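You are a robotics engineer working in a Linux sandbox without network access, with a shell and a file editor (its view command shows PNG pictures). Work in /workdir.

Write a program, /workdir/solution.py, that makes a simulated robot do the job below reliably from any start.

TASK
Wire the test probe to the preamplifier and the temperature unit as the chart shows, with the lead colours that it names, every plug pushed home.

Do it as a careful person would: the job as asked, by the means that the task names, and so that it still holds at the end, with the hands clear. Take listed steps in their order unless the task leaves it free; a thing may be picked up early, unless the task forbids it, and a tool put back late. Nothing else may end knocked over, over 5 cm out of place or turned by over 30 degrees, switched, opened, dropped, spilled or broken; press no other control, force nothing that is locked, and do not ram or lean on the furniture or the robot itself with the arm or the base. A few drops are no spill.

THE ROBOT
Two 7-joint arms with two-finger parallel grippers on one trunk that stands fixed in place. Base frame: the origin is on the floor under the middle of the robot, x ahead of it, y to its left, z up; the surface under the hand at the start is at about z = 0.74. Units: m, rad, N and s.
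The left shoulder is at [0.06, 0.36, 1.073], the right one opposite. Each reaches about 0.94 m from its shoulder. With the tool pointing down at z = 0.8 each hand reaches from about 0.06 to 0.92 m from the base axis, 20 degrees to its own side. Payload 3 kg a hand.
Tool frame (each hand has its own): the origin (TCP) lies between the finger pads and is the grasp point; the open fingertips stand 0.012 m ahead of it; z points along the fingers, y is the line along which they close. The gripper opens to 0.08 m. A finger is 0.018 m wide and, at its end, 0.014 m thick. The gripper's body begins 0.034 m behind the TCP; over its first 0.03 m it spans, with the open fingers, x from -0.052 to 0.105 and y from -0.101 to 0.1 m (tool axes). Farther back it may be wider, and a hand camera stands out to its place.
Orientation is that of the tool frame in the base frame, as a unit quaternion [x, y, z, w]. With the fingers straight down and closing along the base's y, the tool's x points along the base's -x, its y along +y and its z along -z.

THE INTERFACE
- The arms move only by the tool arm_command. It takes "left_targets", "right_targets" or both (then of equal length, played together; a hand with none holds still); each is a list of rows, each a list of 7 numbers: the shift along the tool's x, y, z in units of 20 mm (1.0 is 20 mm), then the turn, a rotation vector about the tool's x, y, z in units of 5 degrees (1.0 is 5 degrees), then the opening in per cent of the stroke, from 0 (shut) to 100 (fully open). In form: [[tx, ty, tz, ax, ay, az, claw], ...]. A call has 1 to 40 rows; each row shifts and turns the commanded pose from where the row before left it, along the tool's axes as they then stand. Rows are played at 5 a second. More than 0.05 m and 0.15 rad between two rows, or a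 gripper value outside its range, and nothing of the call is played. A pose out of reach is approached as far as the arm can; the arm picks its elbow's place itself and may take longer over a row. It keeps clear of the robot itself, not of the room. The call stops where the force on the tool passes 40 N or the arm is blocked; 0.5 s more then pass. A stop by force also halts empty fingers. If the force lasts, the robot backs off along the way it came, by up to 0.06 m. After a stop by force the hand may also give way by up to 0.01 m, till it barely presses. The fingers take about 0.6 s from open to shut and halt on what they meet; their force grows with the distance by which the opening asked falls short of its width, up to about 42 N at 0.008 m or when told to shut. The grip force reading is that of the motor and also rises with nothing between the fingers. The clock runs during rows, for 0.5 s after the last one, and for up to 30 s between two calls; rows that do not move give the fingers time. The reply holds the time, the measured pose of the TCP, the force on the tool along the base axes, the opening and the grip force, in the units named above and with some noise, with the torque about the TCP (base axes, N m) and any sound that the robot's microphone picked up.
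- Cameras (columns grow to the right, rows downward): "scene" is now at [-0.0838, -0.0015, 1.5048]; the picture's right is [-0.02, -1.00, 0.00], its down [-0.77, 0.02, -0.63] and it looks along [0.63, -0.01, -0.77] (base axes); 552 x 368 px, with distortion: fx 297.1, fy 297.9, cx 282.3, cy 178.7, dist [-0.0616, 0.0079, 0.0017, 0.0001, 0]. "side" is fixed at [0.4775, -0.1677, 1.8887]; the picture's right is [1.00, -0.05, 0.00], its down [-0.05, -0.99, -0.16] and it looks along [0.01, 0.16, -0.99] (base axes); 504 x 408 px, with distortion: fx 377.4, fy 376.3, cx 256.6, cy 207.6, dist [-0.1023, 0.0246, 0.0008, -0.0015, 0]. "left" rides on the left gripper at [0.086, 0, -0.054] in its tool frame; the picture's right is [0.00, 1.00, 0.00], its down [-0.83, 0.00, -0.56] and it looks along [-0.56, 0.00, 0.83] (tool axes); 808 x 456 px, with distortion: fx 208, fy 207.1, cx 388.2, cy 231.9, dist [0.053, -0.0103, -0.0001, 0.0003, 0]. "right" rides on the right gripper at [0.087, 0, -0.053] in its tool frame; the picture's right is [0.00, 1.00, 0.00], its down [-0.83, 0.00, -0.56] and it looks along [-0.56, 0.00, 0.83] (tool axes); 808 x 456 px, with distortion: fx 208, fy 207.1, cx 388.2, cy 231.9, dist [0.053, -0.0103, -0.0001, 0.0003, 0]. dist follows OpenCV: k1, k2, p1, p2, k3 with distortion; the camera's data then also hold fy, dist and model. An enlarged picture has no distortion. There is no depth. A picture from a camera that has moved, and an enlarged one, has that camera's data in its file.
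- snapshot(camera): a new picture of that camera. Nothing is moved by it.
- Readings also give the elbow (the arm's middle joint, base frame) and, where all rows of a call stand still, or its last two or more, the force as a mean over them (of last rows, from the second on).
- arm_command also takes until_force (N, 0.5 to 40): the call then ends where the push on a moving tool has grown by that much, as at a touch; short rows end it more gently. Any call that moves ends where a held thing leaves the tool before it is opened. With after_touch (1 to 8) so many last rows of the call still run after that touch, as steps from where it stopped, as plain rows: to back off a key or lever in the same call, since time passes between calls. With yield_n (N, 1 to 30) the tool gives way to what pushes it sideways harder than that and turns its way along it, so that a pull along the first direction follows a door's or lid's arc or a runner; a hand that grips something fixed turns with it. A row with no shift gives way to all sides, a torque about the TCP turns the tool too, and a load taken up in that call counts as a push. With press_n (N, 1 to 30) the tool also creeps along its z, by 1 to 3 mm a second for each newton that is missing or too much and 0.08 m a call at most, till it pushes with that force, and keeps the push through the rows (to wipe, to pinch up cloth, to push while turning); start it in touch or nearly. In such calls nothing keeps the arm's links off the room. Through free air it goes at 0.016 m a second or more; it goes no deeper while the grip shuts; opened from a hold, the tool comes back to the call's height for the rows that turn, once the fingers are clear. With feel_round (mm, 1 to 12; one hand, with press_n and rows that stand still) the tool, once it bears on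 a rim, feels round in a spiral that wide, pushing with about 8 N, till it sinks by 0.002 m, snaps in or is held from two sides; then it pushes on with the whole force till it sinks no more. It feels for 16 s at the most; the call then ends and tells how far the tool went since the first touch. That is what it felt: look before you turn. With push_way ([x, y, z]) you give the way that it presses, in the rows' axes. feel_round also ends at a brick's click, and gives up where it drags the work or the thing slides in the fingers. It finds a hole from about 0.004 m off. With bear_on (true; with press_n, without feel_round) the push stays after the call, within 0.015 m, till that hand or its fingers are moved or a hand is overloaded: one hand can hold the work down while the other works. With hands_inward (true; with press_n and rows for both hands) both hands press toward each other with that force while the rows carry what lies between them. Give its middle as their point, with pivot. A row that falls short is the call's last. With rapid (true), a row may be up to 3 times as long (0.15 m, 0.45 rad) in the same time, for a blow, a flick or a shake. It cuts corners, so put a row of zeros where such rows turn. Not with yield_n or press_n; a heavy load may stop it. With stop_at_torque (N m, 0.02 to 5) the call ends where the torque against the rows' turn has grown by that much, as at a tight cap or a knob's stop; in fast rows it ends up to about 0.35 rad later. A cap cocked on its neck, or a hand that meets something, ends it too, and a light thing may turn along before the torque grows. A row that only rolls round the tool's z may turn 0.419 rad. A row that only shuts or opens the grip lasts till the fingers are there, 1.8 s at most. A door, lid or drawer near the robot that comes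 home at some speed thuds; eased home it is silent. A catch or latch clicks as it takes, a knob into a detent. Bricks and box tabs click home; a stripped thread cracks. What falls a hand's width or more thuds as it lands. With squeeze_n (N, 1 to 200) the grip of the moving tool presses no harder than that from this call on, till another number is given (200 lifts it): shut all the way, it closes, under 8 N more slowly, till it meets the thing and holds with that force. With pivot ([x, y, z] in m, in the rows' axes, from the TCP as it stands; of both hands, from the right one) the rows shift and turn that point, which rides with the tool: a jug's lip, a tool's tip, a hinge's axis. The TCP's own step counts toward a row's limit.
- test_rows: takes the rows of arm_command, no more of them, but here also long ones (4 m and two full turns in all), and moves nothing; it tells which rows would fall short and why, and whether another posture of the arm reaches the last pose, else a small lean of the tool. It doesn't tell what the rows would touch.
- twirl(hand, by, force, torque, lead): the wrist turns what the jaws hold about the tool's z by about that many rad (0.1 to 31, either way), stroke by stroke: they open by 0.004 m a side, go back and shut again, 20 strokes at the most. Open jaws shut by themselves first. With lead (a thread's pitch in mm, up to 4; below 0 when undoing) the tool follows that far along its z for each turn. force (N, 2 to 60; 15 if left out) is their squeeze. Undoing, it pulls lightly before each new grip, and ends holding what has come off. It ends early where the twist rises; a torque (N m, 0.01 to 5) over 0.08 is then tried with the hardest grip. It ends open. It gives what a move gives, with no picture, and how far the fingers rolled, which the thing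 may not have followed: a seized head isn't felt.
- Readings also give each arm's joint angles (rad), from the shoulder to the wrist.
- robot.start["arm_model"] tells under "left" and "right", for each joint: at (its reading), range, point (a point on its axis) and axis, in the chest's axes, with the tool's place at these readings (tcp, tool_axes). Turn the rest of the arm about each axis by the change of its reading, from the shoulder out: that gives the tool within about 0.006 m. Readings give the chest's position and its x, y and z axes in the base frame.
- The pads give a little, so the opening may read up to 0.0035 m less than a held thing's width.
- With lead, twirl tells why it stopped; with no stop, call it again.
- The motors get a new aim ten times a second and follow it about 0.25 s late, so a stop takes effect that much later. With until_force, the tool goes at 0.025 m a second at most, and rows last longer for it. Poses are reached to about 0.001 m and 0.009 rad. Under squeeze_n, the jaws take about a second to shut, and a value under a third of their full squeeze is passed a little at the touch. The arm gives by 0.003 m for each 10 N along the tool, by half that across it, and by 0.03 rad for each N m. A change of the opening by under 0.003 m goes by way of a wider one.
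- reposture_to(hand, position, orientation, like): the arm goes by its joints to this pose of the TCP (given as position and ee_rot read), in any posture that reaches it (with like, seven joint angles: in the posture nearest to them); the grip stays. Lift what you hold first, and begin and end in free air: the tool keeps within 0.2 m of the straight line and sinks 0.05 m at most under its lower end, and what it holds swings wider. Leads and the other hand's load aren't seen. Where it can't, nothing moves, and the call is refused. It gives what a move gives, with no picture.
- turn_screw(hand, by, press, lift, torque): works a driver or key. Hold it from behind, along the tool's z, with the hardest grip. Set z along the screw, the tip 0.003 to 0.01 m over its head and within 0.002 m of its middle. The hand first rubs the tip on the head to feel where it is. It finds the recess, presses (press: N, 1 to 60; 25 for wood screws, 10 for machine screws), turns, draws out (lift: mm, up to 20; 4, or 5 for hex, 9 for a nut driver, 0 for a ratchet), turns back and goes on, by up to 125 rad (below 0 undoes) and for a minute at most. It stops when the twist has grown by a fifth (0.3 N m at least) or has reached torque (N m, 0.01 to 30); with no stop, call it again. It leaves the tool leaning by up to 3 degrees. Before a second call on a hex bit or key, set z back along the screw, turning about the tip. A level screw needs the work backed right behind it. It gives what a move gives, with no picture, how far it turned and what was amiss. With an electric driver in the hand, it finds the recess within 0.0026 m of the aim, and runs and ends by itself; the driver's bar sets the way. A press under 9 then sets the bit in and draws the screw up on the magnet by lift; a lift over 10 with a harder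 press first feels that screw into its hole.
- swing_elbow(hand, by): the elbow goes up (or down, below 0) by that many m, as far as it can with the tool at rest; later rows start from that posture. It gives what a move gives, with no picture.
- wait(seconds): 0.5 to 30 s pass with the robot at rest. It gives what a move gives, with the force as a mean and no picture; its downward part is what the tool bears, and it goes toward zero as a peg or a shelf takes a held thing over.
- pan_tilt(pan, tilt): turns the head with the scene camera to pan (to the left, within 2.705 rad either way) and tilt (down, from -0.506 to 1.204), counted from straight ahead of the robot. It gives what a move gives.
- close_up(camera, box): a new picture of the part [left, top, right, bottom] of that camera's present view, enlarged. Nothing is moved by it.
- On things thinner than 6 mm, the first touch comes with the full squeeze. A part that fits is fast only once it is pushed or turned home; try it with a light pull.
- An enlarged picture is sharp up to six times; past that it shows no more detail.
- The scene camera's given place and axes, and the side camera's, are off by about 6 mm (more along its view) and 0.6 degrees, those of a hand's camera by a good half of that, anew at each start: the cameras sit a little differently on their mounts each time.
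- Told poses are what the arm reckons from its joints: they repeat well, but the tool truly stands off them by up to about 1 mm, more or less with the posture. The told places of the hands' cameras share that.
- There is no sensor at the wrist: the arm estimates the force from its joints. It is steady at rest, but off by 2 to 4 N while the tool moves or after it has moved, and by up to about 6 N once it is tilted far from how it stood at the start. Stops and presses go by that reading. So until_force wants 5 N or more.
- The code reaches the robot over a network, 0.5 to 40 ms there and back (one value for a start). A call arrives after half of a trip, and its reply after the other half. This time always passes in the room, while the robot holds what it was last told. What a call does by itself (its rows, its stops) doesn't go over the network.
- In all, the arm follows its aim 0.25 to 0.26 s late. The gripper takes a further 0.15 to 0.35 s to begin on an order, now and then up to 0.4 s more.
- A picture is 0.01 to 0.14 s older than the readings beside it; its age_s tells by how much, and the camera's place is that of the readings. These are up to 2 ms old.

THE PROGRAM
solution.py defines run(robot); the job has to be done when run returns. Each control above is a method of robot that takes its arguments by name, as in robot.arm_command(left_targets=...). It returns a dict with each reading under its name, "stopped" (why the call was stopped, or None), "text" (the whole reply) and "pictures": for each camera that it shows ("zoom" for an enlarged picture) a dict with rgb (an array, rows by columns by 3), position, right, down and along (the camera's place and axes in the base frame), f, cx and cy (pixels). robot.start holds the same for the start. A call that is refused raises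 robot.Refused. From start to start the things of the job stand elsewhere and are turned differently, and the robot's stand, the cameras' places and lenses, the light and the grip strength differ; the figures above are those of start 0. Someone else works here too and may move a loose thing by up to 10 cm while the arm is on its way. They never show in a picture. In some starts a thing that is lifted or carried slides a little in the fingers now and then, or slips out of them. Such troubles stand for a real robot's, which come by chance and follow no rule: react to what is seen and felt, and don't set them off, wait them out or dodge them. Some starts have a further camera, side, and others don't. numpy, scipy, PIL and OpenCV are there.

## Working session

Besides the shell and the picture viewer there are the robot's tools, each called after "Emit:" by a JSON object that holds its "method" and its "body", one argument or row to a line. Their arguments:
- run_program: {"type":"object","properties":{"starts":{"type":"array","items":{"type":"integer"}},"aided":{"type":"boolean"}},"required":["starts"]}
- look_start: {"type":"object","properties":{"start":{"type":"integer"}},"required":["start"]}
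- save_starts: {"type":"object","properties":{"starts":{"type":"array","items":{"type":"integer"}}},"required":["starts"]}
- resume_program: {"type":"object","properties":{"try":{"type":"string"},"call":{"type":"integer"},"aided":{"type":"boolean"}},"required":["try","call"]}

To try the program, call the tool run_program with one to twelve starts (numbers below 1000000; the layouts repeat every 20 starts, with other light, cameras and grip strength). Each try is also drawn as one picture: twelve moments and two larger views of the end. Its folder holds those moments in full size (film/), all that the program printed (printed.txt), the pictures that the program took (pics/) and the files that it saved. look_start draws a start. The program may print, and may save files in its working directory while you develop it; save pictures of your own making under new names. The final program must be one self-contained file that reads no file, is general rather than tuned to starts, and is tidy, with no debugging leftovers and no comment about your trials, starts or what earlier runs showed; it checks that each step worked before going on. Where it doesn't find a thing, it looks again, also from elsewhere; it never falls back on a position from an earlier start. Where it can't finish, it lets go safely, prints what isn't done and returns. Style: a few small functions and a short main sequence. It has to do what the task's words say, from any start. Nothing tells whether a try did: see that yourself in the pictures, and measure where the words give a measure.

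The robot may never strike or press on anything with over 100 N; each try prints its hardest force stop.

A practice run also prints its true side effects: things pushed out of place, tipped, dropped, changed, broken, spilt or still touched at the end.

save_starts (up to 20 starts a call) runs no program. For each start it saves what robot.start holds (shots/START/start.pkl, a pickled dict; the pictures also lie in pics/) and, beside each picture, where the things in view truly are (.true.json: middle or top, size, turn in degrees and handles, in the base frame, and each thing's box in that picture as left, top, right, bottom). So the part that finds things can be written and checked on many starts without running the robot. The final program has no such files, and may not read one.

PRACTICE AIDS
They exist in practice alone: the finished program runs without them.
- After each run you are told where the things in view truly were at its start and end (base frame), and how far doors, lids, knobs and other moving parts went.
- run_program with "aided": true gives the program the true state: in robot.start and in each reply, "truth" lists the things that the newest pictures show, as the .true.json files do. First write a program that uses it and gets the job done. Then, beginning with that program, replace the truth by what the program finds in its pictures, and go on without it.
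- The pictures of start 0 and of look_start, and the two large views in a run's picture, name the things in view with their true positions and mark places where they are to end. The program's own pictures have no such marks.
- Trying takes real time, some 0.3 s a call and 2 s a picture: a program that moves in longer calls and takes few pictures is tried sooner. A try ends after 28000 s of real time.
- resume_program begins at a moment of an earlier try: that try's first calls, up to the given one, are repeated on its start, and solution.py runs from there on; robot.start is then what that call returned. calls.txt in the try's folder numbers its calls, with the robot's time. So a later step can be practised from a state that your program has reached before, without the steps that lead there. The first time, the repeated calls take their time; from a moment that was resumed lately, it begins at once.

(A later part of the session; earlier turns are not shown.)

```bash
cd /workdir && cat src/b_boxes.py src/c_chart.py src/d_plugs.py
```

```text
# ---------------------------------------------------------------- boxes and sockets

@dataclass(eq=False)
class Box:
    pose: np.ndarray                      # the middle of the row of sockets
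    count: int
    face: np.ndarray = None               # picture of the front, from just under the sockets to its top
    nudges: int = 0

    @property
    def offsets(self):
        return SOCKET_PITCH[self.count] * ((self.count - 1) / 2 - np.arange(self.count))

    def corners(self, margin):
        half = BOX_WIDTH[self.count] / 2 + margin
        return place(self.pose, lattice([0], [-half, half], [-0.015 - margin, 0.06 + margin]))

    def cut(self, y, z, width, height):
        row, column = np.array(self.face.shape) // 2 - [round((z - LABEL_Z) / TILE_RES), round(y / TILE_RES)]
        across, up = round(width / TILE_RES / 2), round(height / TILE_RES / 2)
        return self.face[row - up:row + up + 1, column - across:column + across + 1]

    def tiles(self):
        """The sockets and the pieces of print on the face, as (y, z, picture)."""
        places = [(y + aside, LABEL_Z) for y in self.offsets for aside in (-0.008, 0.008)]
        places += [(y, 0) for y in self.offsets] + [(y, TITLE_Z) for y in np.arange(-0.06, 0.061, 0.02)]
        places = np.round(np.array(places) / TILE_RES) * TILE_RES
        return [(y, z, self.cut(y, z, TILE, TILE)) for y, z in places]


@dataclass(eq=False)
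class Socket:
    box: Box
    offset: float
    colour: str                           # of the lead that belongs in it
    wired: bool = False                   # a plug is in it
    snapped: bool = False                 # and was heard to snap home

    @property
    def pose(self):
        return self.box.pose @ frame(y=self.offset)


def radii(res):
    steps = np.arange(-round(TILE / res / 2), round(TILE / res / 2) + 1) * res
    return np.hypot(*np.meshgrid(steps, steps))


def socket_tile(res):
    """What a socket looks like: a dark hole in a light ring with a dark outline."""
    shade = np.select([radii(res) < 0.0034, radii(res) < 0.0093], [0, 1], 0.3)
    return cv2.GaussianBlur(shade.astype(np.float32), (0, 0), 0.0006 / res)


def match_tile(image, tile, res):
    """Likeness of the tile's round middle to each place in the image."""
    mask = (radii(res) < 0.0102).astype(np.float32)
    likeness = cv2.matchTemplate(image - image.mean(), tile - tile.mean(), cv2.TM_CCOEFF_NORMED, mask=mask)
    return np.where(np.abs(likeness) <= 1, likeness, 0)


def find_sockets(view, res=0.0008):
    """Floor-plan places at which the view shows a socket, as (likeness, x, y)."""
    found, tile = [], socket_tile(res)
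    grey = cv2.GaussianBlur(view.grey, (0, 0), 0.7)
    for yaw, reach in product((-25, 0, 25), np.arange(0.14, 0.54, 0.0015)):
        pose = frame(*spot(view.pose)[:2], SOCKET_Z, yaw) @ frame(reach)
        likeness = match_tile(view.flat(grey, pose, 0.7, TILE, res), tile, res)[0]
        for column in np.flatnonzero(likeness > 0.7):
            found.append((likeness[column], *place(pose, [0, (len(likeness) // 2 - column) * res, 0])[0, :2]))
    return found


def group_sockets(found):
    """Boxes, from left to right, wherever sockets stand in an evenly spaced row."""
    sockets, boxes = [], []
    for _, *point in sorted(found, reverse=True):
        if all(norm(point - other) > 0.03 for other in sockets):
            sockets.append(np.array(point))
    for count in sorted(SOCKET_PITCH, reverse=True):
        for left, right in product(sockets, sockets):
            across = left - right
            row = np.linspace(left, right, count)
            if (across[1] > 0.6 * norm(across) and abs(norm(across) / (count - 1) / SOCKET_PITCH[count] - 1) < 0.1
                    and all(norm(sockets - point, axis=1).min() < 0.008 for point in row)
                    and all(norm(row.mean(0) - spot(box.pose)[:2]) > 0.16 for box in boxes)):
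                boxes.append(Box(frame(*row.mean(0), SOCKET_Z, np.degrees(np.arctan2(-across[0], across[1]))), count))
    return sorted(boxes, key=lambda box: -box.pose[1, 3])


def align(view, pose, tiles, least):
    """The pose at which a face with these tiles (y, z, picture) is seen, or None if too few of them fit."""
    for reach in (0.012, 0.003):
        points, seen = [], []
        for y, z, tile in tiles:
            patch = view.flat(view.grey, pose @ frame(0, y, z), TILE + 2 * reach, TILE + 2 * reach, TILE_RES)
            likeness = match_tile(patch, tile, TILE_RES)
            _, best, _, peak = cv2.minMaxLoc(likeness)
            if best > 0.7:
                points.append((0, y, z))
                seen.append((0, *((y, z) + (len(likeness) // 2 - np.array(peak)) * TILE_RES)))
        if len(points) < least:
            return None
        seen = view.pixels(place(pose, seen))
        millimetre = view.lens[0, 0] / norm(spot(pose) - spot(view.pose)) / 1000

        def misses(change):
            moved = pose @ frame(*change)
            return np.append((view.pixels(place(moved, points)) - seen) / millimetre, (moved[2, 3] - SOCKET_Z) * 200)

        fit = least_squares(misses, np.zeros(4), loss="soft_l1", f_scale=0.3, x_scale=[1, 1, 1, 1000])
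        pose = pose @ frame(*fit.x)
    #D log('align', len(tiles), len(points), np.sum(norm(fit.fun[:-1].reshape(-1, 2), axis=1) < 1), 'rms', fit.fun[:-1].std(), pp(pose))
    return pose if np.sum(norm(fit.fun[:-1].reshape(-1, 2), axis=1) < 1) >= least else None


def nearer_hand(hands, pose):
    return hands[int(pose[1, 3] < 0)]


def park(*hands):
    """Take empty hands out of the way, and unwind their arms."""
    for hand in hands:
        pose = frame(0.42, 0.43 * hand.outward, 1.1)
        if hand.goal[2, 3] < BOX_TOP:
            hand.go(raised(hand.goal))
        hand.opening = 0.08
        if not np.allclose(hand.goal, pose):
            hand.travel(pose)
        if not np.allclose(hand.joints, POSTURES[hand.side], atol=0.6):
            hand.reposture(pose)


def before(pose):
    """Where a hand stands to see the face round a socket or of a box."""
    return pose @ frame(-0.075, 0, 0.118, pitch=TILT)


def study_face(hands, box, aside=0.0):
    """Look at a box from the front, to learn its exact pose and keep a picture of its face."""
    hand = nearer_hand(hands, box.pose)
    hand.travel(before(box.pose @ frame(y=aside)))
    view = hand.look(box.corners(0.02))
    park(hand)
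    pose = align(view, box.pose, [(y, 0, socket_tile(TILE_RES)) for y in box.offsets], box.count)
    if pose is not None:
        box.pose = pose
        box.face = view.flat(view.grey, pose @ frame(z=LABEL_Z), BOX_WIDTH[box.count], 0.076, TILE_RES)
    return pose is not None


def find_boxes(hands):
    """The three boxes, looked for from one place after another."""
    boxes = []
    for x, y in ((0.47, 0.18), (0.52, 0.3), (0.52, 0.05), (0.45, 0.38)):
        found = []
        for hand in hands:
            hand.travel(frame(x, y * hand.outward, 0.98, pitch=18))
            found += find_sockets(hand.look(lattice([x + 0.06, x + 0.38], hand.pose[1, 3] + [-0.27, 0.27], [0.76, 0.81])))
            park(hand)
        for box in group_sockets(found):
            #D log('group', box.count, pp(box.pose))
            if all(norm(spot(box.pose) - spot(other.pose)) > 0.15 for other in boxes) and study_face(hands, box):
                boxes.append(box)
        if len(boxes) == 3:
            return sorted(boxes, key=lambda box: -box.pose[1, 3])
    raise Snag("the three boxes were not found")


def rediscover(view, box, res=0.0016):
    """Where within a hand's breadth of its last place the view shows the face of a box that was moved."""
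    face = cv2.resize(box.face, None, fx=TILE_RES / res, fy=TILE_RES / res, interpolation=cv2.INTER_AREA)
    grey, found = cv2.GaussianBlur(view.grey, (0, 0), 1.2), []
    for yaw, ahead in product(range(-30, 31, 6), np.arange(-0.12, 0.121, 0.003)):
        pose = box.pose @ frame(ahead, yaw=yaw)
        strip = view.flat(grey, pose @ frame(z=LABEL_Z), BOX_WIDTH[box.count] + 0.26, (len(face) + 2) * res, res)
        likeness = cv2.matchTemplate(strip, face, cv2.TM_CCOEFF_NORMED).max(0)
        found.append((likeness.max(), pose @ frame(y=(len(likeness) / 2 - np.argmax(likeness)) * res)))
    return max(found, key=lambda one: one[0])[1]


def check_box(hand, box, offset=0.0):
    """Go in front of a box and measure its pose anew, following it if it was moved. Gives the view."""
    for _ in range(3):
        hand.travel(before(box.pose @ frame(y=offset)))
        view = hand.look(box.corners(0.02))
        pose = align(view, box.pose, box.tiles(), 5)
        if pose is not None:
            box.pose = pose
            return view
        hand.travel(frame(-0.04, 0, 0.04) @ hand.goal)
        view = hand.look(box.corners(0.12))
        pose = align(view, rediscover(view, box), box.tiles(), 5)
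        #D log('REDISCOVER', pose is not None and pp(pose))
        box.pose = box.pose if pose is None else pose
    raise Snag("a box was lost from sight")


# ---------------------------------------------------------------- the chart

def standard(ink):
    """A word's picture brought to a standard size in several slightly different ways, as unit vectors."""
    moments = cv2.moments(ink)
    x, y, wide, high = (moments[name] / moments["m00"] for name in ("m10", "m01", "mu20", "mu02"))
    wide, high = 2.1 * np.sqrt(wide), 2.1 * np.sqrt(high)
    ways = []
    for left, right in product((0.96, 1, 1.04), repeat=2):
        warp = np.array([[(left + right) * wide / 120, 0, x - left * wide], [0, high / 20, y - high]])
        word = cv2.warpAffine(ink, warp, (121, 41), flags=cv2.INTER_LINEAR | cv2.WARP_INVERSE_MAP)
        word = cv2.GaussianBlur(word, (0, 0), 2).ravel()
        ways.append((word - word.mean()) / norm(word - word.mean()))
    return np.array(ways)


def words(grey):
    """The words in one line of print, dark on light or light on dark."""
    shade = np.log(cv2.GaussianBlur(grey, (0, 0), 0.8) + 20)
    shade *= np.sign(np.mean((shade - cv2.blur(shade, (41, 41))) ** 3))
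    ink = cv2.morphologyEx(shade, cv2.MORPH_TOPHAT, cv2.getStructuringElement(cv2.MORPH_ELLIPSE, (17, 17)))
    ink = np.clip(ink / np.percentile(ink, 99) - 0.25, 0, 0.4)
    rows, columns = np.flatnonzero((ink > 0.15).sum(1) > 3), np.flatnonzero((ink > 0.15).sum(0) > 1)
    spans = np.split(columns, np.flatnonzero(np.diff(columns) > 0.36 * len(rows)) + 1)
    found = [standard(ink[:, span[0]:span[-1] + 1].copy()) for span in spans if len(span) > 6]
    if not found:
        raise Snag("a line of print is blank")
    return found


def cells(grey):
    """The corners of each outlined cell in an upright picture, clockwise from the top left."""
    paper = np.uint8(grey > 0.88 * cv2.blur(grey, (25, 25)))
    for outline in cv2.findContours(paper, cv2.RETR_LIST, cv2.CHAIN_APPROX_NONE)[0]:
        x, y = outline[:, 0].T
        corners = np.float32(outline[[np.argmin(x + y), np.argmax(x - y), np.argmax(x + y), np.argmin(x - y)], 0])
        width, height = norm(corners[1] - corners[0]), norm(corners[3] - corners[0])
        if 30 < height < width / 2 and abs(cv2.contourArea(outline, oriented=True) / cv2.contourArea(corners) + 1) < 0.15:
            yield corners


def cell_words(grey, corners):
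    width, height = int(norm(corners[1] - corners[0])), int(norm(corners[3] - corners[0]))
    upright = cv2.getPerspectiveTransform(corners, np.float32([[0, 0], [width, 0], [width, height], [0, height]]))
    return words(cv2.warpPerspective(grey, upright, (width, height))[4:-4, 3:-3])


def chart_rows(view, sheet):
    """For each colour of bar, the words in the two cells that the bar joins."""
    grey = view.flat(view.grey, sheet, 0.7, 0.45, 0.0006)
    tints = {colour: view.flat(view.tint(colour), sheet, 0.7, 0.45, 0.0006) for colour in HUES}
    rows, found = {}, list(cells(grey))
    for left, right, colour in product(found, found, HUES):
        x, y = np.linspace(left[1:3].mean(0), right[[0, 3]].mean(0), 12)[2:-2].astype(int).T
        if x[-1] > x[0] and tints[colour][y, x].min() > 0.2:
            rows[colour] = cell_words(grey, left), cell_words(grey, right)
    return rows


def name_sockets(rows, boxes):
    """The socket that each cell names: its last word is a label, the one before ends a box's title."""
    sockets = [(box, y) for box in boxes for y in box.offsets]
    names = [(words(box.cut(0, TITLE_Z, BOX_WIDTH[box.count] - 0.008, 0.021))[-1],
              words(box.cut(y, LABEL_Z, SOCKET_PITCH[box.count] - 0.002, 0.023))[-1]) for box, y in sockets]
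    named = {}
    for colour, cell in [(colour, cell) for colour, row in rows.items() for cell in row if len(cell) > 1]:
        likeness = [(cell[-2] @ title.T).max() + (cell[-1] @ label.T).max() for title, label in names]
        second, best = np.argsort(likeness)[-2:]
        #D log('name', colour, best, likeness[best], likeness[second])
        if likeness[best] > max(1.45, likeness[second] + 0.04):
            named[best] = Socket(*sockets[best], colour)
    if len(named) != 2 * len(HUES):
        raise Snag("the chart's names do not match the labels")
    return list(named.values())


def read_chart(hands, boxes):
    """The sockets to be wired. The chart is looked for behind one box after another."""
    for height, box in product((1.22, 1.15), boxes):
        x, y = spot(box.pose)[:2]
        sheet, hand = frame(x + 0.27, y, 0.94, pitch=-30), nearer_hand(hands, box.pose)
        hand.travel(frame(x - 0.03, y, height, pitch=25))
        view = hand.look(place(sheet, lattice([0], [-0.3, 0.3], [-0.16, 0.16])))
        park(hand)
        try:
            return name_sockets(chart_rows(view, sheet), boxes)
        except Snag:
            study_face(hands, box, aside=0.03)
    raise Snag("the chart could not be read")


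# ---------------------------------------------------------------- seeing plugs and cables

def plug_outline(plug, eye):
    """Points on the outline of a plug's coloured part as seen from eye, and the ways outward, in the plug's axes."""
    sight = place(inv(plug), eye)[0]
    sight /= norm(sight)
    axis = np.array([1.0, 0, 0])
    side = np.cross(axis, sight) / norm(np.cross(axis, sight))
    bulge, ahead, slant = np.cross(axis, side) * np.sign(sight[0]), np.cross(sight, side), abs(sight[0])
    edges = [(x * axis + sign * RADIUS * side, sign * side)
             for x in np.linspace(REAR, FRONT, 2 + round(7 * norm(sight[1:]))) for sign in (-1, 1)]
    edges += [((REAR - back) * axis + sign * (0.0057 - 0.18 * back) * side, sign * side)
              for back in np.linspace(0.003, 0.012, 4) for sign in (-1, 1) if back * norm(sight[1:]) > RADIUS * slant]
    for angle, (x, sign) in product(np.radians(np.arange(18, 180, 12)), ((FRONT, 1), (REAR, -1))):
        if sign > 0 or abs(np.cos(angle)) > 0.65:
            way = slant * np.cos(angle) * side + sign * np.sin(angle) * ahead
            edges.append((x * axis + RADIUS * (np.cos(angle) * side + sign * np.sin(angle) * bulge), way / norm(way)))
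    return np.swapaxes(edges, 0, 1)


def edge_contrast(view, image, plug, poses, gaps):
    """For each of the poses near plug: by how much the image is stronger inside the outline than outside."""
    points, ways = plug_outline(plug, spot(view.pose))
    return np.mean([view.sample(image, place(poses, points - gap * ways))
                    - view.sample(image, place(poses, points + gap * ways)) for gap in gaps], axis=(0, 2))


def fit_plug(views, colour, plug, spread, pivot=0.0):
    """The pose near plug whose outline best fits the views, and its contrast.

    Spread is the doubt in x, y, z, yaw and pitch; the turns are about a point that far ahead of the middle.
    """
    tints = [cv2.GaussianBlur(view.tint(colour), (0, 0), 1) for view in views]

    def moved(trials):
        return plug @ frame(pivot) @ frame(*trials.T) @ frame(-pivot)

    def contrast(trials):
        poses = moved(trials)
        return np.mean([edge_contrast(view, tint, plug, poses, gaps) for view, tint in zip(views, tints)], axis=0)

    for gaps, scale in (((0.001, 0.002, 0.004), 1), ((0.0004, 0.0008, 0.0016), 0.4)):
        best, score = search(contrast, scale * np.array(spread), rounds=10)
        plug = moved(best)
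    return plug, score


def from_above(view, colour, middle, size):
    """A colour's tint on a level square, a millimetre to the pixel, and all turns of a pose at one of its pixels."""
    above = frame(*middle, pitch=-90)
    plan = view.flat(view.tint(colour), above, size, size, 0.001)
    return plan, lambda pixel: frame(*place(above, [0, *(len(plan) // 2 - pixel) * 0.001])[0], np.arange(0, 360, 5))


def loose_plugs(view, colour, middle, size):
    """Plugs of a colour that lie within a square of the table, as (contrast, pose)."""
    plan, turns_at = from_above(view, colour, [*middle[:2], PLUG_Z], size)
    solid = np.uint8(cv2.GaussianBlur(plan, (0, 0), 1.2) > 0.25)
    cores = cv2.erode(solid, cv2.getStructuringElement(cv2.MORPH_ELLIPSE, (11, 11)))
    _, _, stats, centres = cv2.connectedComponentsWithStats(cores)
    found = []
    for centre in centres[1:][stats[1:, cv2.CC_STAT_AREA] < 700]:
        turns = turns_at(centre)
        along = view.share(colour, turns, np.linspace(-0.026, -0.012, 8), [-0.002, 0, 0.002])
        beyond = view.share(colour, turns, [0.015, 0.021], [-0.004, 0.004])
        plug, score = max((fit_plug([view], colour, turns[np.argmax(along - beyond)] @ frame(yaw=flip) @ frame(0.003),
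                                    [0.003, 0.002, 0, 8, 0]) for flip in (0, 180)), key=lambda fit: fit[1])
        #D log('cand', colour, pp(plug), score)
        if score > 0.125:
            found.append((score, plug))
    return found


def mark_pin(view, colour, plug):
    """Count a plug's bare metal end as part of its lead in a view."""
    ends = view.pixels(place(plug, lattice([FRONT, TIP], [0], [0]))).astype(int).tolist()
    cv2.line(view.tint(colour), *ends, 1, round(RADIUS * view.lens[0, 0] / norm(spot(plug) - spot(view.pose))))


def cable_pieces(view, colour, middle, size):
    """Poses along the straight pieces of a colour's cable within a square of the table."""
    plan, turns_at = from_above(view, colour, [*middle[:2], CABLE_Z], size)
    plan, length, found = cv2.GaussianBlur(plan, (0, 0), 1.5), np.linspace(-0.014, 0.014, 15), []
    while plan.max() > 0.2:
        pixel = cv2.minMaxLoc(plan)[3]
        cv2.circle(plan, pixel, 12, 0, cv2.FILLED)
        turns = turns_at(np.array(pixel))
        contrast = view.share(colour, turns, length, [0]) - 2 * view.share(colour, turns, length, [-0.006, 0.006])
        if contrast.max() > 0.25:
            found.append(turns[np.argmax(contrast)])
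    return found


def follow_cable(view, colour, plug):
    """The cable behind a loose plug, as (length of cable up to there, pose), as far as it can be followed."""
    pose = plug @ frame(-0.025)
    for slack in np.arange(0.035, 0.13, 0.01):
        steps = raised(pose, np.interp(slack, [0.03, 0.07], [PLUG_Z, CABLE_Z])) @ frame(yaw=np.arange(-36, 37, 3))
        contrast = view.share(colour, steps, np.linspace(-0.018, -0.004, 8), [0])
        if contrast.max() < 0.15:
            return
        pose = steps[np.argmax(contrast)] @ frame(-0.01)
        yield slack, pose
```

```bash
cd /workdir && cat dev/build.py dev/tail.py dev/sub.py dev/sq.sh dev/sh.fn; cat dev/x_drop.py; ls runs | tail -20
```

```text
import sys, re, glob
# build.py [final] [files...]
args = sys.argv[1:]
final = 'final' in args
files = [a for a in args if a.endswith('.py')] or sorted(glob.glob('src/*.py'))
src = ''.join(open(f).read() for f in files)
if final:
    src = ''.join(l for l in src.splitlines(True) if not l.lstrip().startswith('#D')).rstrip() + '\n'
else:
    src = re.sub(r'^(\s*)#D ', r'\1', src, flags=re.M) + open('dev/tail.py').read()
open('solution.py', 'w').write(src)
print(len(src.splitlines()), 'lines')

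# ======================== development only
import pickle as _pickle, traceback as _tb, time as _time
np.set_printoptions(precision=4, suppress=True, linewidth=200)
DEV = dict(log=None, n=0, truth={}, calls=0, dir='.', text='')
def log(*a):
    a = [round(float(x), 4) if isinstance(x, (float, np.floating)) else x for x in a]
    print(f"[{DEV['calls']}]", *a, file=DEV['log'], flush=True)
def pp(pose):
    y, p, r = Rotation.from_matrix(pose[:3, :3]).as_euler('ZYX', degrees=True)
    return f"({pose[0,3]:.4f} {pose[1,3]:.4f} {pose[2,3]:.4f} y{y:.1f} p{-p:.1f} r{r:.1f})"
def log_reply(hand, r):
    extra = ' '.join(f'{k}={r[k]}' for k in r if k not in DEV['keys'] and k != 'truth' and 'allow a turn' not in k and 'mean' not in k and 'stop' not in k)
    log(f"   t={r['time']:.1f} {hand.side[0]} {pp(hand.pose)} err={np.round((spot(hand.pose)-spot(hand.goal))*1000,1)} F={np.round(hand.force,1)} w={hand.width} q={np.round(r[hand.side+'_joint angles'],1).tolist()} {(r['stopped'] or '')[:90]} {extra}")
def save_image(name, im):
    im = np.clip(im, 0, 255).astype(np.uint8)
    DEV['n'] += 1
    cv2.imwrite(f"{DEV['dir']}/d{DEV['calls']:03d}_{name}.jpg", im[..., ::-1] if im.ndim == 3 else im)
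def true_pose(t):
    return frame(*t['centre'], t['yaw'] + 90, 0)
class Recorder:
    def __init__(s, robot):
        s._r = robot; s.start = robot.start; s.Refused = robot.Refused
        s._f = open('rec.pkl', 'wb'); s._put('start', {}, robot.start)
    def _put(s, name, kw, r):
        r = dict(r); r['pictures'] = {c: dict(p, rgb=cv2.imencode('.png', p['rgb'])[1]) for c, p in r.get('pictures', {}).items()}
        _pickle.dump((name, kw, r), s._f); s._f.flush()
    def __getattr__(s, name):
        def call(**kw):
            DEV['calls'] += 1
            r = getattr(s._r, name)(**kw); s._put(name, kw, r)
            if 'truth' in r: DEV['truth'] = r['truth']
            DEV['text'] = r.get('text', ''); DEV['reply'] = r
            return r
        return call
_run = run
def run(robot):
    DEV['keys'] = set(robot.start); DEV['calls'] = 0
    if type(robot).__name__ != 'Replay':
        DEV['log'] = open('log.txt', 'w'); robot = Recorder(robot)
    t0 = _time.process_time()
    try: _run(robot)
    except Exception:
        log(_tb.format_exc()); print(_tb.format_exc()[-600:])
    log('cpu', _time.process_time() - t0)
def truth_of(colour, pose):
    ts = [t for t in DEV['truth'] if t['name'] == colour + ' plug']
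    if not ts: return 'no truth'
    t = min(ts, key=lambda t: norm(np.array(t['centre']) - spot(pose)))
    e = inv(pose) @ frame(*t['centre'], t['yaw'] + 90, 90 - t.get('tilt', 0))
    return f"T{np.round(spot(e) * 1000, 1)} y{heading(e):.0f} tilt{t.get('tilt')}"
def keep(name, view, extra=None):
    _pickle.dump((cv2.imencode('.png', view.rgb.clip(0, 255).astype(np.uint8))[1], view.pose, view.lens, (DEV['truth'], extra)), open(f"{DEV['dir']}/{name}.view", 'wb'))
def truths(colour):
    return ' '.join(f"({t['centre'][0]:.3f} {t['centre'][1]:.3f} {t['centre'][2]:.3f} y{(t['yaw']+270)%360-180:.0f} t{t.get('tilt')})" for t in DEV['truth'] if t['name'] == colour + ' plug')
def sub(path, pairs):
    s=open(path).read()
    for a,b in pairs:
        if isinstance(a,tuple):
            i=s.index(a[0]); j=s.index(a[1],i) if a[1] else len(s); s=s[:i]+b+s[j:]
        else:
            assert s.count(a)==1,(path,a,s.count(a)); s=s.replace(a,b)
    open(path,'w').write(s)
#!/bin/bash
# sq.sh run [start]: short story of moves
for d in runs/$1_start${2:-*}; do echo "== $d $(tail -1 $d/printed.txt | cut -c1-100)"; grep -E "CHOOSE|SNAG|FELT|REDISCOVER|REPOSTURE|Error|passed|heard" $d/log.txt | grep -v "heard=[^ ]*snap" | sed -E 's/ p-?0.0 r-?0.0//g; s/0\.7480 //g; s/0\.7422 //; s/ skew 0(\.0)?//; s/ clutter 0.0 / /; s/ err=.*w=/ w=/; s/ q=\[[^]]*\]//; s/the force on the tool changed.*/force/; s/ 0\.78[0-9]+ y[-0-9.]+\)/)/; s/([0-9]\.[0-9]{3})[0-9]/\1/g' | cut -c1-${W:-130}; done
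sh () 
{ 
    awk -v a=$2 -v b=$3 '{n=substr($1,2)+0} n>=a&&n<=b' runs/${1/\//_start}/log.txt | grep -vE "push|cand|align" | sed -E 's/ err=\[[^]]*\]//; s/stops so far.*//; s/ +/ /g' | cut -c1-${W:-200};
    echo
}

_carry, _check, _prep = Hand.carry, check_box, prepare
def prepare(hands):
    DEV['rng'] = np.random.default_rng(int(abs(hands[0].pose[0, 3]) * 1e4))
    DEV['drops'] = 0; DEV['shifts'] = 0
    return _prep(hands)
def carry(self, *stations):
    rng = DEV['rng']
    for station in stations:
        if not self.empty and DEV['drops'] < 3 and rng.random() < 0.06 * norm(spot(station) - spot(self.goal)) / 0.15:
            poses = between(self.goal, station, 0.02, 0.13)
            _carry(self, poses[rng.integers(len(poses))])
            DEV['drops'] += 1
            self.set_fingers(0.03); self.play([self.goal] * 4); self.set_fingers(0)
            log('DROP', pp(self.pose), self.width)
            raise Snag('dropped')
        _carry(self, station)
Hand.carry = carry
def check_box(hand, box, offset=0.0):
    rng = DEV['rng']
    if DEV['shifts'] < 2 and rng.random() < 0.2:
        DEV['shifts'] += 1
        a, d = rng.uniform(0, 6.28), rng.uniform(0.03, 0.09)
        was = box.pose
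        box.pose = box.pose @ frame(min(d * np.cos(a), 0.04), d * np.sin(a), 0, rng.uniform(-15, 15))
        log('SHIFT', pp(was), pp(box.pose))
    return _check(hand, box, offset)
023_start35
023_start39
024_start35
025_start35
026_start26
027_start31
028_start40
028_start41
028_start42
028_start43
028_start47
028_start48
028_start49
028_start50
029_start12
029_start13
029_start14
029_start19
029_start4
029_start5
```

```bash
cd /workdir && dev/sq.sh 028 50 | grep -v REPO; grep -n "something is in the way" runs/028_start*/log.txt runs/029_start*/log.txt runs/02[0-7]*/log.txt | cut -c1-120
```

```text
== runs/028_start50 wired 10 moves 1 snags
[58] CHOOSE -1.070 right plug red (0.470 -0.057 y11.7) (0.585 -0.160)
[113] CHOOSE -9.016 right LONG red (0.476 0.017 y13.7) (0.670 -0.258)
[164] CHOOSE -0.270 left plug blue (0.413 -0.027 y-23.6) (0.564 0.140)
[222] CHOOSE -8.741 left plug blue (0.413 -0.008 y-63.1) skew 15 (0.586 -0.060)
[275] CHOOSE 0.202 right plug yellow (0.476 -0.237 y-7.3) (0.585 -0.108)
[330] CHOOSE -8.886 left plug yellow (0.407 0.131 y58.5) skew -15 (0.563 0.190)
[383] CHOOSE 0.437 right LONG green (0.545 -0.466 y-6.1) (0.585 -0.010)
[440] CHOOSE -6.110 left cable0.115 green (0.340 0.020 y43.6) clutter 0.006 None
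[450] SNAG something is in the way of the fingers
[464] CHOOSE -3.971 right RESTART green (0.569 -0.010) (0.584 -0.010 0.785 y0.1)
[472]    t=816.2 r (0.535 -0.009 0.793 y-0.3 p28.1 r-0.0) w=0.014  heard=pop
[517] CHOOSE -7.932 left plug green (0.408 0.193 y49.3) skew -15 (0.565 0.090)
runs/028_start41/log.txt:192:[165] SNAG something is in the way of the fingers
runs/028_start50/log.txt:563:[450] SNAG something is in the way of the fingers
runs/029_start4/log.txt:908:[781] SNAG something is in the way of the fingers
runs/029_start4/log.txt:1305:[1138] SNAG something is in the way of the fingers
runs/022_start21/log.txt:834:[699] SNAG something is in the way of the fingers
runs/022_start23/log.txt:375:[313] SNAG something is in the way of the fingers
runs/022_start23/log.txt:1081:[911] SNAG something is in the way of the fingers
runs/023_start39/log.txt:1345:[1124] SNAG something is in the way of the fingers
runs/027_start31/log.txt:769:[683] SNAG something is in the way of the fingers
```

```bash
cd /workdir && dev/sq.sh 029 4 | grep -v REPO; grep -E "PLACE" runs/029_start4/log.txt | cut -c1-120 | tail -30
```

```text
== runs/029_start4 wired 30 moves 12 snags
[58] CHOOSE -0.944 right plug red (0.539 -0.133 y2.6) (0.574 -0.288)
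[72]    t=107.4 r (0.529 -0.134 1.230 y0.2 p23.0 r0.1) w=0.029  heard=thud
[76] SNAG dropped
[90] CHOOSE -0.174 right plug yellow (0.526 -0.211 y6.7) (0.584 -0.109)
[103]    t=153.1 r (0.517 -0.212 0.813 y6.4 p23.1 r0.2) w=0.029  heard=thud
[107] SNAG dropped
[121] CHOOSE 0.082 left plug blue (0.502 0.313 y4.5) (0.568 0.154)
[177] CHOOSE -8.984 right plug blue (0.474 0.025 y-9.9) (0.584 -0.059)
[247] CHOOSE 2.102 right plug green (0.455 -0.430 y-12.8) skew -30 (0.563 0.104)
[305] CHOOSE -9.014 left LONG green (0.465 0.029 y-9.9) (0.584 -0.009)
[355] CHOOSE 2.260 right cable0.065 red (0.446 -0.155 0.742 y48.0) None
[390] CHOOSE 0.822 right plug red (0.457 -0.168 y-19.1) (0.574 -0.288)
[446] CHOOSE -7.060 right plug red (0.378 -0.188 y119.3) skew -15 clutter 0.003 (0.583 -0.159)
[498] CHOOSE 2.906 right cable0.075 yellow (0.444 -0.079 y5.7) None
[513] SNAG dropped
[527] CHOOSE 4.682 right cable0.095 yellow (0.415 -0.080 y6.3) None
[562] CHOOSE 2.463 right plug yellow (0.445 -0.058 y48.6) skew -15 clutter 0.018 (0.584 -0.110)
[583] REDISCOVER (0.585 -0.084)
[597] FELT allow a turn about the tool's z of: [2.443, -3.142]
heard: snap
[617] CHOOSE -4.082 left plug yellow (0.424 0.171 y60.9) skew -30 clutter 0.074 (0.572 0.204)
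[623] SNAG another lead is in the way of the fingers
[637] CHOOSE -2.512 right RESTART yellow (0.569 -0.109) clutter 0.071 (0.584 -0.109 0.785 y0.2)
[645]    t=1118.2 r (0.540 -0.110 0.792 y0.6 p23.3 r-0.2) w=0.014  heard=pop
[689] CHOOSE -4.393 left plug yellow (0.413 0.144 y57.3) skew -15 clutter 0.055 (0.572 0.204)
[695] SNAG another lead is in the way of the fingers
[709] CHOOSE -1.597 left cable0.055 yellow (0.384 0.098 0.744 y54.5) clutter 0.006 None
[715] SNAG another lead is in the way of the fingers
[731] CHOOSE -0.681 left plug yellow (0.413 0.144 y57.4) skew -30 clutter 0.064 (0.572 0.204)
[737] SNAG another lead is in the way of the fingers
[751] CHOOSE 1.704 left plug yellow (0.413 0.144 y57.0) skew -15 clutter 0.064 (0.572 0.204)
[757] SNAG another lead is in the way of the fingers
[771] CHOOSE 1.387 left cable0.125 yellow (0.342 0.042 y45.0) None
[781] SNAG something is in the way of the fingers
[795] CHOOSE 3.487 right RESTART yellow (0.569 -0.109) clutter 0.083 (0.584 -0.109 0.785 y0.1)
[801] REDISCOVER (0.584 -0.085)
[809]    t=1348.1 r (0.539 -0.109 0.793 y0.4 p23.0 r-0.2) w=0.014  heard=pop
[863] CHOOSE 6.987 right RESTART yellow (0.569 -0.110) clutter 0.104 (0.584 -0.110 0.785 y0.2)
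[871]    t=1468.4 r (0.539 -0.109 0.792 y0.1 p22.8 r-0.1) w=0.014  heard=pop
[925] CHOOSE 10.487 right RESTART yellow (0.570 -0.109) clutter 0.104 (0.585 -0.109 0.784 y0.2)
[933]    t=1589.8 r (0.538 -0.110 0.792 y0.1 p23.1 r-0.0) w=0.014  heard=pop
[986] CHOOSE 13.987 right RESTART yellow (0.569 -0.109) clutter 0.108 (0.584 -0.109 0.785 y0.2)
[994]    t=1708.3 r (0.538 -0.109 0.792 y0.1 p22.8 r0.1) w=0.014  heard=pop
[1047] CHOOSE 17.487 right RESTART yellow (0.570 -0.109) clutter 0.101 (0.585 -0.109 0.785 y0.1)
[1055]    t=1827.4 r (0.539 -0.109 0.792 y0.1 p23.0 r0.1) w=0.014  heard=pop
[1098] CHOOSE 5.699 left cable0.115 yellow (0.353 0.061 y45.4) clutter 0.018 None
[1128] CHOOSE 12.408 left cable0.065 yellow (0.439 0.059 0.742 y18.5) clutter 0.123 None
[1138] SNAG something is in the way of the fingers
[1152] CHOOSE 12.881 left cable0.105 yellow (0.401 0.048 y5.9) clutter 0.098 None
[1158] SNAG another lead is in the way of the fingers
[1172] CHOOSE 22.487 right RESTART yellow (0.569 -0.109) clutter 0.104 (0.584 -0.109 0.785 y0.2)
[1180]    t=2035.7 r (0.540 -0.109 0.793 y0.2 p23.2 r-0.3) w=0.014  heard=pop
[1190] SNAG the right arm did not arrive (out of reach)
[1205] CHOOSE 10.353 right plug yellow (0.422 -0.126 y13.3) skew -15 (0.585 -0.109)
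[1260] CHOOSE 3.198 left plug yellow (0.422 0.188 y61.9) skew -30 (0.572 0.204)
[238] PLACE green (0.4406 0.2417 0.7480 y0.0 p-0.0 r0.0) 1.0763
[240] PLACE green (0.4606 0.0467 0.7480 y0.0 p-0.0 r0.0) 0.7729
[240] PLACE green (0.4606 0.2417 0.7480 y0.0 p-0.0 r0.0) 1.4239
[242] PLACE green (0.4606 0.0467 0.7480 y0.0 p-0.0 r0.0) 0.7729
[242] PLACE green (0.4406 0.2417 0.7480 y0.0 p-0.0 r0.0) 1.0763
[244] PLACE green (0.4606 0.0467 0.7480 y0.0 p-0.0 r0.0) 0.7729
[244] PLACE green (0.4606 0.2417 0.7480 y0.0 p-0.0 r0.0) 1.4239
[246] PLACE green (0.4806 0.0317 0.7480 y0.0 p-0.0 r0.0) 0.9748
[354] PLACE red (0.4602 -0.1633 0.7480 y0.0 p-0.0 r0.0) 0.8274
[354] PLACE red (0.5002 -0.2983 0.7480 y0.0 p-0.0 r0.0) 1.2239
[389] PLACE red (0.4602 -0.1633 0.7480 y0.0 p-0.0 r0.0) 0.7376
[497] PLACE yellow (0.4402 -0.1186 0.7480 y0.0 p-0.0 r0.0) 0.8333
[497] PLACE yellow (0.4402 0.1964 0.7480 y0.0 p-0.0 r0.0) 1.7032
[526] PLACE yellow (0.4602 -0.1186 0.7480 y0.0 p-0.0 r0.0) 1.3136
[526] PLACE yellow (0.4802 0.0464 0.7480 y0.0 p-0.0 r0.0) 1.9967
[561] PLACE yellow (0.4002 0.1514 0.7480 y0.0 p-0.0 r0.0) 1.6859
[636] PLACE yellow (0.4002 0.1514 0.7480 y0.0 p-0.0 r0.0) 1.4992
[708] PLACE yellow (0.4202 0.1364 0.7480 y0.0 p-0.0 r0.0) 2.3228
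[770] PLACE yellow (0.5002 0.0464 0.7480 y0.0 p-0.0 r0.0) 2.4229
[794] PLACE yellow (0.4002 0.1514 0.7480 y0.0 p-0.0 r0.0) 1.5323
[862] PLACE yellow (0.4002 0.1514 0.7480 y0.0 p-0.0 r0.0) 1.0586
[924] PLACE yellow (0.4002 0.1514 0.7480 y0.0 p-0.0 r0.0) 1.0041
[985] PLACE yellow (0.4002 0.1514 0.7480 y0.0 p-0.0 r0.0) 1.0007
[1046] PLACE yellow (0.4002 0.1514 0.7480 y0.0 p-0.0 r0.0) 0.9935
[1097] PLACE yellow (0.5002 0.0464 0.7480 y0.0 p-0.0 r0.0) 2.3454
[1127] PLACE yellow (0.5002 0.0464 0.7480 y0.0 p-0.0 r0.0) 2.4547
[1151] PLACE yellow (0.5002 0.0464 0.7480 y0.0 p-0.0 r0.0) 2.315
[1171] PLACE yellow (0.4002 0.1514 0.7480 y0.0 p-0.0 r0.0) 1.4261
[1184] PLACE yellow (0.4202 -0.1336 0.7480 y0.0 p-0.0 r0.0) 1.5505
[1204] PLACE yellow (0.4002 0.1514 0.7480 y0.0 p-0.0 r0.0) 1.3275
```

```bash
cd /workdir && source dev/sh.fn; sh 028_start50 440 452; sh 029_start4 771 783; sh 029_start4 1098 1112;  sh 028_start41 155 167; cat dev/pic.py
```

```text
[440] CHOOSE -6.1102 left cable0.115 green (0.3401 0.0200 0.7422 y43.6 p-0.0 r0.0) skew 0.0 clutter 0.0062 None
[442] t=772.2 l (0.3375 0.0203 1.0593 y43.2 p0.2 r0.3) F=[0.4 0.3 1.2] w=0.05 q=[-0.1, -0.5, 0.9, 2.4, 0.4, 1.1, 1.3] 
[443] t=773.9 l (0.3380 0.0201 0.8720 y43.1 p0.3 r0.0) F=[-1. -0.6 1.4] w=0.05 q=[-0.3, 0.2, 1.2, 2.6, -0.4, 0.5, 1.9] 
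[444] CLUTTER 0.0247
[444] CABLE (0.3411 0.0260 0.7422 y-135.0 p-0.0 r0.0)
[445] t=779.4 l (0.3387 0.0272 0.7733 y44.6 p0.0 r0.1) F=[-1. -0.6 1.3] w=0.012 q=[0.4, 0.4, 0.4, 2.6, -0.6, 0.3, 2.1] 
[446] t=780.1 l (0.3409 0.0260 0.7716 y45.2 p0.1 r0.2) F=[-1.4 -0.1 0.5] w=0.012 q=[0.4, 0.4, 0.3, 2.5, -0.6, 0.3, 2.1] 
[447] t=781.6 l (0.3417 0.0257 0.7565 y45.0 p0.1 r-0.0) F=[-1.1 -0.1 2.9] w=0.012 q=[0.6, 0.4, 0.2, 2.5, -0.4, 0.2, 2.0] 
[448] t=783.0 l (0.3423 0.0259 0.7563 y45.2 p0.2 r-0.2) F=[-0.5 -1. 2.7] w=0.012 q=[0.7, 0.4, 0.1, 2.5, -0.4, 0.2, 1.9] stopped in row 5 (left hand): the force on the tool changed by as much as was as
[449] t=784.5 l (0.3414 0.0261 0.7562 y45.2 p0.2 r-0.2) F=[-1.6 0.5 3.8] w=0.0258 q=[0.7, 0.4, 0.1, 2.5, -0.4, 0.2, 1.9] 
[450] t=786.4 l (0.3418 0.0261 0.8709 y45.2 p0.2 r-0.2) F=[-0.7 -1.4 0.5] w=0.026 q=[0.6, 0.1, 0.2, 2.6, -0.0, 0.5, 1.7] 
[450] SNAG something is in the way of the fingers
[452] t=789.5 l (0.4209 0.4300 1.0989 y-0.2 p-0.3 r-0.3) F=[-1.1 -0.9 1.2] w=0.08 q=[0.3, -0.7, -0.5, 2.6, -0.3, 1.2, 0.1] 

[771] CHOOSE 1.3877 left cable0.125 yellow (0.3429 0.0422 0.7422 y45.0 p-0.0 r0.0) skew 0.0 clutter 0.0 None
[773] t=1304.0 l (0.3443 0.0418 1.0592 y45.2 p0.2 r0.3) F=[2.8 0.6 0.9] w=0.0497 q=[-0.2, -0.6, 0.9, 2.4, 0.5, 1.1, 1.2] 
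[774] t=1306.0 l (0.3439 0.0423 0.8712 y45.3 p-0.0 r0.3) F=[ 0.2 -1.3 1.7] w=0.0497 q=[-1.0, -0.1, 1.9, 2.6, 0.3, 0.5, 1.4] 
[775] CLUTTER 0.0278
[775] CABLE (0.3409 0.0412 0.7422 y-125.0 p-0.0 r0.0)
[776] t=1310.8 l (0.3415 0.0413 0.7717 y55.1 p0.2 r0.3) F=[-1.5 -1.1 3.2] w=0.0115 q=[-1.4, -0.5, 2.5, 2.5, 1.0, 0.4, 1.1] 
[777] t=1311.5 l (0.3404 0.0418 0.7727 y55.0 p-0.3 r0.2) F=[-1.1 -0.9 3.1] w=0.0115 q=[-1.5, -0.5, 2.5, 2.5, 1.0, 0.4, 1.1] 
[778] t=1313.0 l (0.3414 0.0417 0.7578 y55.0 p-0.3 r0.0) F=[0. 0. 7.1] w=0.0115 q=[-1.5, -0.5, 2.5, 2.5, 1.0, 0.4, 1.1] 
[779] t=1314.5 l (0.3419 0.0414 0.7572 y55.0 p-0.2 r-0.2) F=[ 0.8 -1.3 5.1] w=0.0115 q=[-1.5, -0.6, 2.5, 2.5, 1.1, 0.4, 1.0] stopped in row 5 (left hand): the force on the tool changed by as much as w
[780] t=1316.1 l (0.3407 0.0416 0.7564 y55.0 p-0.1 r-0.2) F=[ 0.3 -0.6 2.5] w=0.0256 q=[-1.5, -0.6, 2.5, 2.5, 1.1, 0.4, 1.0] 
[781] t=1318.0 l (0.3410 0.0417 0.8715 y55.0 p-0.2 r-0.2) F=[ 1.3 -1. 1. ] w=0.0256 q=[-0.8, -0.2, 1.8, 2.6, 0.5, 0.5, 1.5] 
[781] SNAG something is in the way of the fingers
[783] t=1321.2 l (0.4181 0.4295 1.0996 y-0.2 p-0.1 r-0.0) F=[ 0.7 -0.6 2.4] w=0.0799 q=[-0.4, -0.6, 0.2, 2.6, 0.1, 1.2, -0.3] 

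[1098] CHOOSE 5.6992 left cable0.115 yellow (0.3533 0.0615 0.7422 y45.4 p-0.0 r0.0) skew 0.0 clutter 0.0185 None
[1100] t=1925.8 l (0.3523 0.0612 1.0594 y45.5 p0.2 r0.1) F=[-1. 0.9 0.4] w=0.05 q=[-0.3, -0.7, 1.0, 2.5, 0.6, 1.2, 1.1] 
[1101] t=1927.4 l (0.3519 0.0622 0.8719 y45.4 p0.1 r0.2) F=[-0.3 2.2 0.7] w=0.05 q=[-0.8, -0.4, 1.7, 2.6, 0.8, 0.6, 1.1] 
[1102] CLUTTER 0.0185
[1102] CABLE (0.3483 0.0575 0.7422 y50.0 p-0.0 r0.0)
[1103] t=1932.1 l (0.3469 0.0579 0.7725 y49.9 p0.0 r0.1) F=[ 0.9 0.7 -0.8] w=0.0119 q=[-1.3, -0.6, 2.3, 2.5, 1.2, 0.5, 0.9] 
[1104] t=1932.8 l (0.3482 0.0580 0.7727 y49.9 p0.0 r0.1) F=[ 0.9 0.1 -0.9] w=0.0119 q=[-1.3, -0.6, 2.3, 2.5, 1.2, 0.5, 0.9] 
[1105] t=1934.4 l (0.3483 0.0583 0.7559 y49.9 p0.0 r0.1) F=[-1.2 -1.2 0.1] w=0.0119 q=[-1.3, -0.6, 2.3, 2.5, 1.2, 0.5, 0.8] 
[1106] t=1935.7 l (0.3481 0.0582 0.7525 y49.9 p-0.0 r0.0) F=[-1.2 -0.7 2.1] w=0.0119 q=[-1.3, -0.6, 2.4, 2.5, 1.2, 0.5, 0.8] 
[1107] t=1937.2 l (0.3479 0.0581 0.7524 y49.9 p-0.0 r0.0) F=[-0.8 -0.2 2.3] w=0.0029 q=[-1.3, -0.6, 2.4, 2.5, 1.2, 0.5, 0.8] 
[1108] t=1942.6 l (0.3484 0.0580 0.8713 y49.9 p0.0 r0.1) F=[-1.7 0.7 2.7] w=0.0029 q=[-0.8, -0.4, 1.7, 2.6, 0.7, 0.6, 1.2] 
[1108] LAID (0.570 -0.110 0.785 y179 t91) (0.378 0.111 0.771 y-116 t16)
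[1109] t=1948.0 l (0.4643 0.0467 0.9105 y0.1 p-0.0 r-0.2) F=[-0.5 -0.2 0.3] w=0.0029 q=[-1.3, -0.3, 2.0, 2.3, 0.5, 0.7, 0.3] 
[1110] t=1955.1 l (0.3844 0.0475 0.7675 y0.2 p-0.0 r-0.1) F=[-0.8 -1.4 2.7] w=0.0029 q=[-1.5, -0.6, 2.5, 2.4, 1.0, 0.4, 0.1] 
[1111] t=1956.4 l (0.3846 0.0475 0.7565 y0.2 p-0.0 r-0.1) F=[-2.3 -0.7 3.3] w=0.0029 q=[-1.6, -0.6, 2.5, 2.4, 1.0, 0.4, 0.0] 
[1112] t=1957.9 l (0.3844 0.0476 0.7564 y0.1 p-0.2 r0.1) F=[-1. -0.9 3.7] w=0.0029 q=[-1.6, -0.6, 2.5, 2.4, 1.0, 0.4, 0.0] stopped in row 4 (left hand): the force on the tool changed by as much as was

[156] t=243.8 r (0.4470 -0.0754 1.0607 y-22.7 p22.9 r0.0) F=[-0.4 -0.2 -0.4] w=0.0496 q=[-0.8, -1.5, 1.2, 2.4, 1.1, 1.3, 0.3] 
[157] t=245.3 r (0.4471 -0.0755 0.8723 y-22.7 p23.0 r0.0) F=[ 1.2 -0.4 1.3] w=0.0496 q=[-0.8, -1.4, 1.7, 2.5, 1.4, 1.0, 0.3] 
[158] CLUTTER 0.0463
[159] t=249.2 r (0.4473 -0.0737 0.8010 y-22.1 p23.2 r-0.1) F=[0.1 0.5 0.3] w=0.0496 q=[-0.9, -1.4, 1.9, 2.4, 1.6, 0.9, 0.3] 
[160] MEASURE (0.4518 -0.0728 0.7489 y5.9 p-4.5 r-0.1) 0.4432 clutter 0.0586 no truth
[160] FLAT (0.4529 -0.0731 0.7480 y7.6 p-0.0 r0.0) 0.4194 no truth
[161] t=251.1 r (0.4480 -0.0736 0.7768 y-22.6 p23.0 r-0.1) F=[0.7 0.3 1.3] w=0.0366 q=[-0.9, -1.4, 2.0, 2.4, 1.6, 0.8, 0.3] 
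[162] t=251.8 r (0.4468 -0.0736 0.7752 y-22.6 p23.0 r-0.1) F=[0.5 0.5 0.6] w=0.0366 q=[-0.9, -1.4, 2.0, 2.4, 1.6, 0.8, 0.3] 
[163] t=253.7 r (0.4460 -0.0730 0.7624 y-22.6 p23.1 r0.2) F=[0.4 1.6 1.8] w=0.0366 q=[-0.9, -1.4, 2.0, 2.4, 1.7, 0.8, 0.3] stopped in row 5 (right hand): the force on the tool changed by as much as wa
[164] t=255.0 r (0.4458 -0.0740 0.7627 y-22.7 p23.1 r0.3) F=[0.8 1.2 0.9] w=0.0466 q=[-0.9, -1.4, 2.0, 2.4, 1.7, 0.8, 0.3] 
[165] t=256.9 r (0.4376 -0.0711 0.8718 y-22.7 p23.0 r0.2) F=[ 1.3 -0.4 -0.2] w=0.0466 q=[-0.8, -1.4, 1.7, 2.5, 1.4, 0.9, 0.3] 
[165] SNAG something is in the way of the fingers
[167] t=260.4 r (0.4215 -0.4319 1.0991 y0.0 p-0.1 r0.1) F=[-0.1 0.5 0.7] w=0.0795 q=[-1.2, -0.9, 0.8, 2.5, 0.6, 1.4, -0.8] 

import sys; sys.path.insert(0,'dev')
from rp import *
# pic.py cols width run:call[,call...] ...   montage of the first picture at or after each call (negative: at or before)
cols,w=int(sys.argv[1]),int(sys.argv[2]); ims=[]
for a in sys.argv[3:]:
    run,calls=a.split(':'); run=run.replace('/','_start'); rec=list(records('runs/'+run))
    for c in calls.split(','):
        i=abs(int(c)); st=-1 if c[0]=='-' else 1; i=min(i,len(rec)-1)
        while not rec[i][2]['pictures']: i+=st
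        p=list(dec(rec[i][2])['pictures'].values())[0]['rgb']
        s=min(w/p.shape[1],w*0.565/p.shape[0]); p=cv2.resize(p,None,fx=s,fy=s,interpolation=cv2.INTER_AREA)[::-1,::-1]
        im=np.zeros((int(w*0.565)+2,w+2,3),np.uint8); im[:p.shape[0],:p.shape[1]]=p
        cv2.putText(im,f'{run[:3]}/{run[9:]}:{i}',(4,16),0,0.5,(255,0,255),1); ims.append(im)
while len(ims)%cols: ims.append(ims[0]*0)
cv2.imwrite('v/m.jpg',np.vstack([np.hstack(ims[i:i+cols]) for i in range(0,len(ims),cols)])[...,::-1])
```

```bash
cd /workdir && python3 dev/pic.py 2 700 028_start50:444,-440 029_start4:775,1102 && echo ok
```

```text
ok
```

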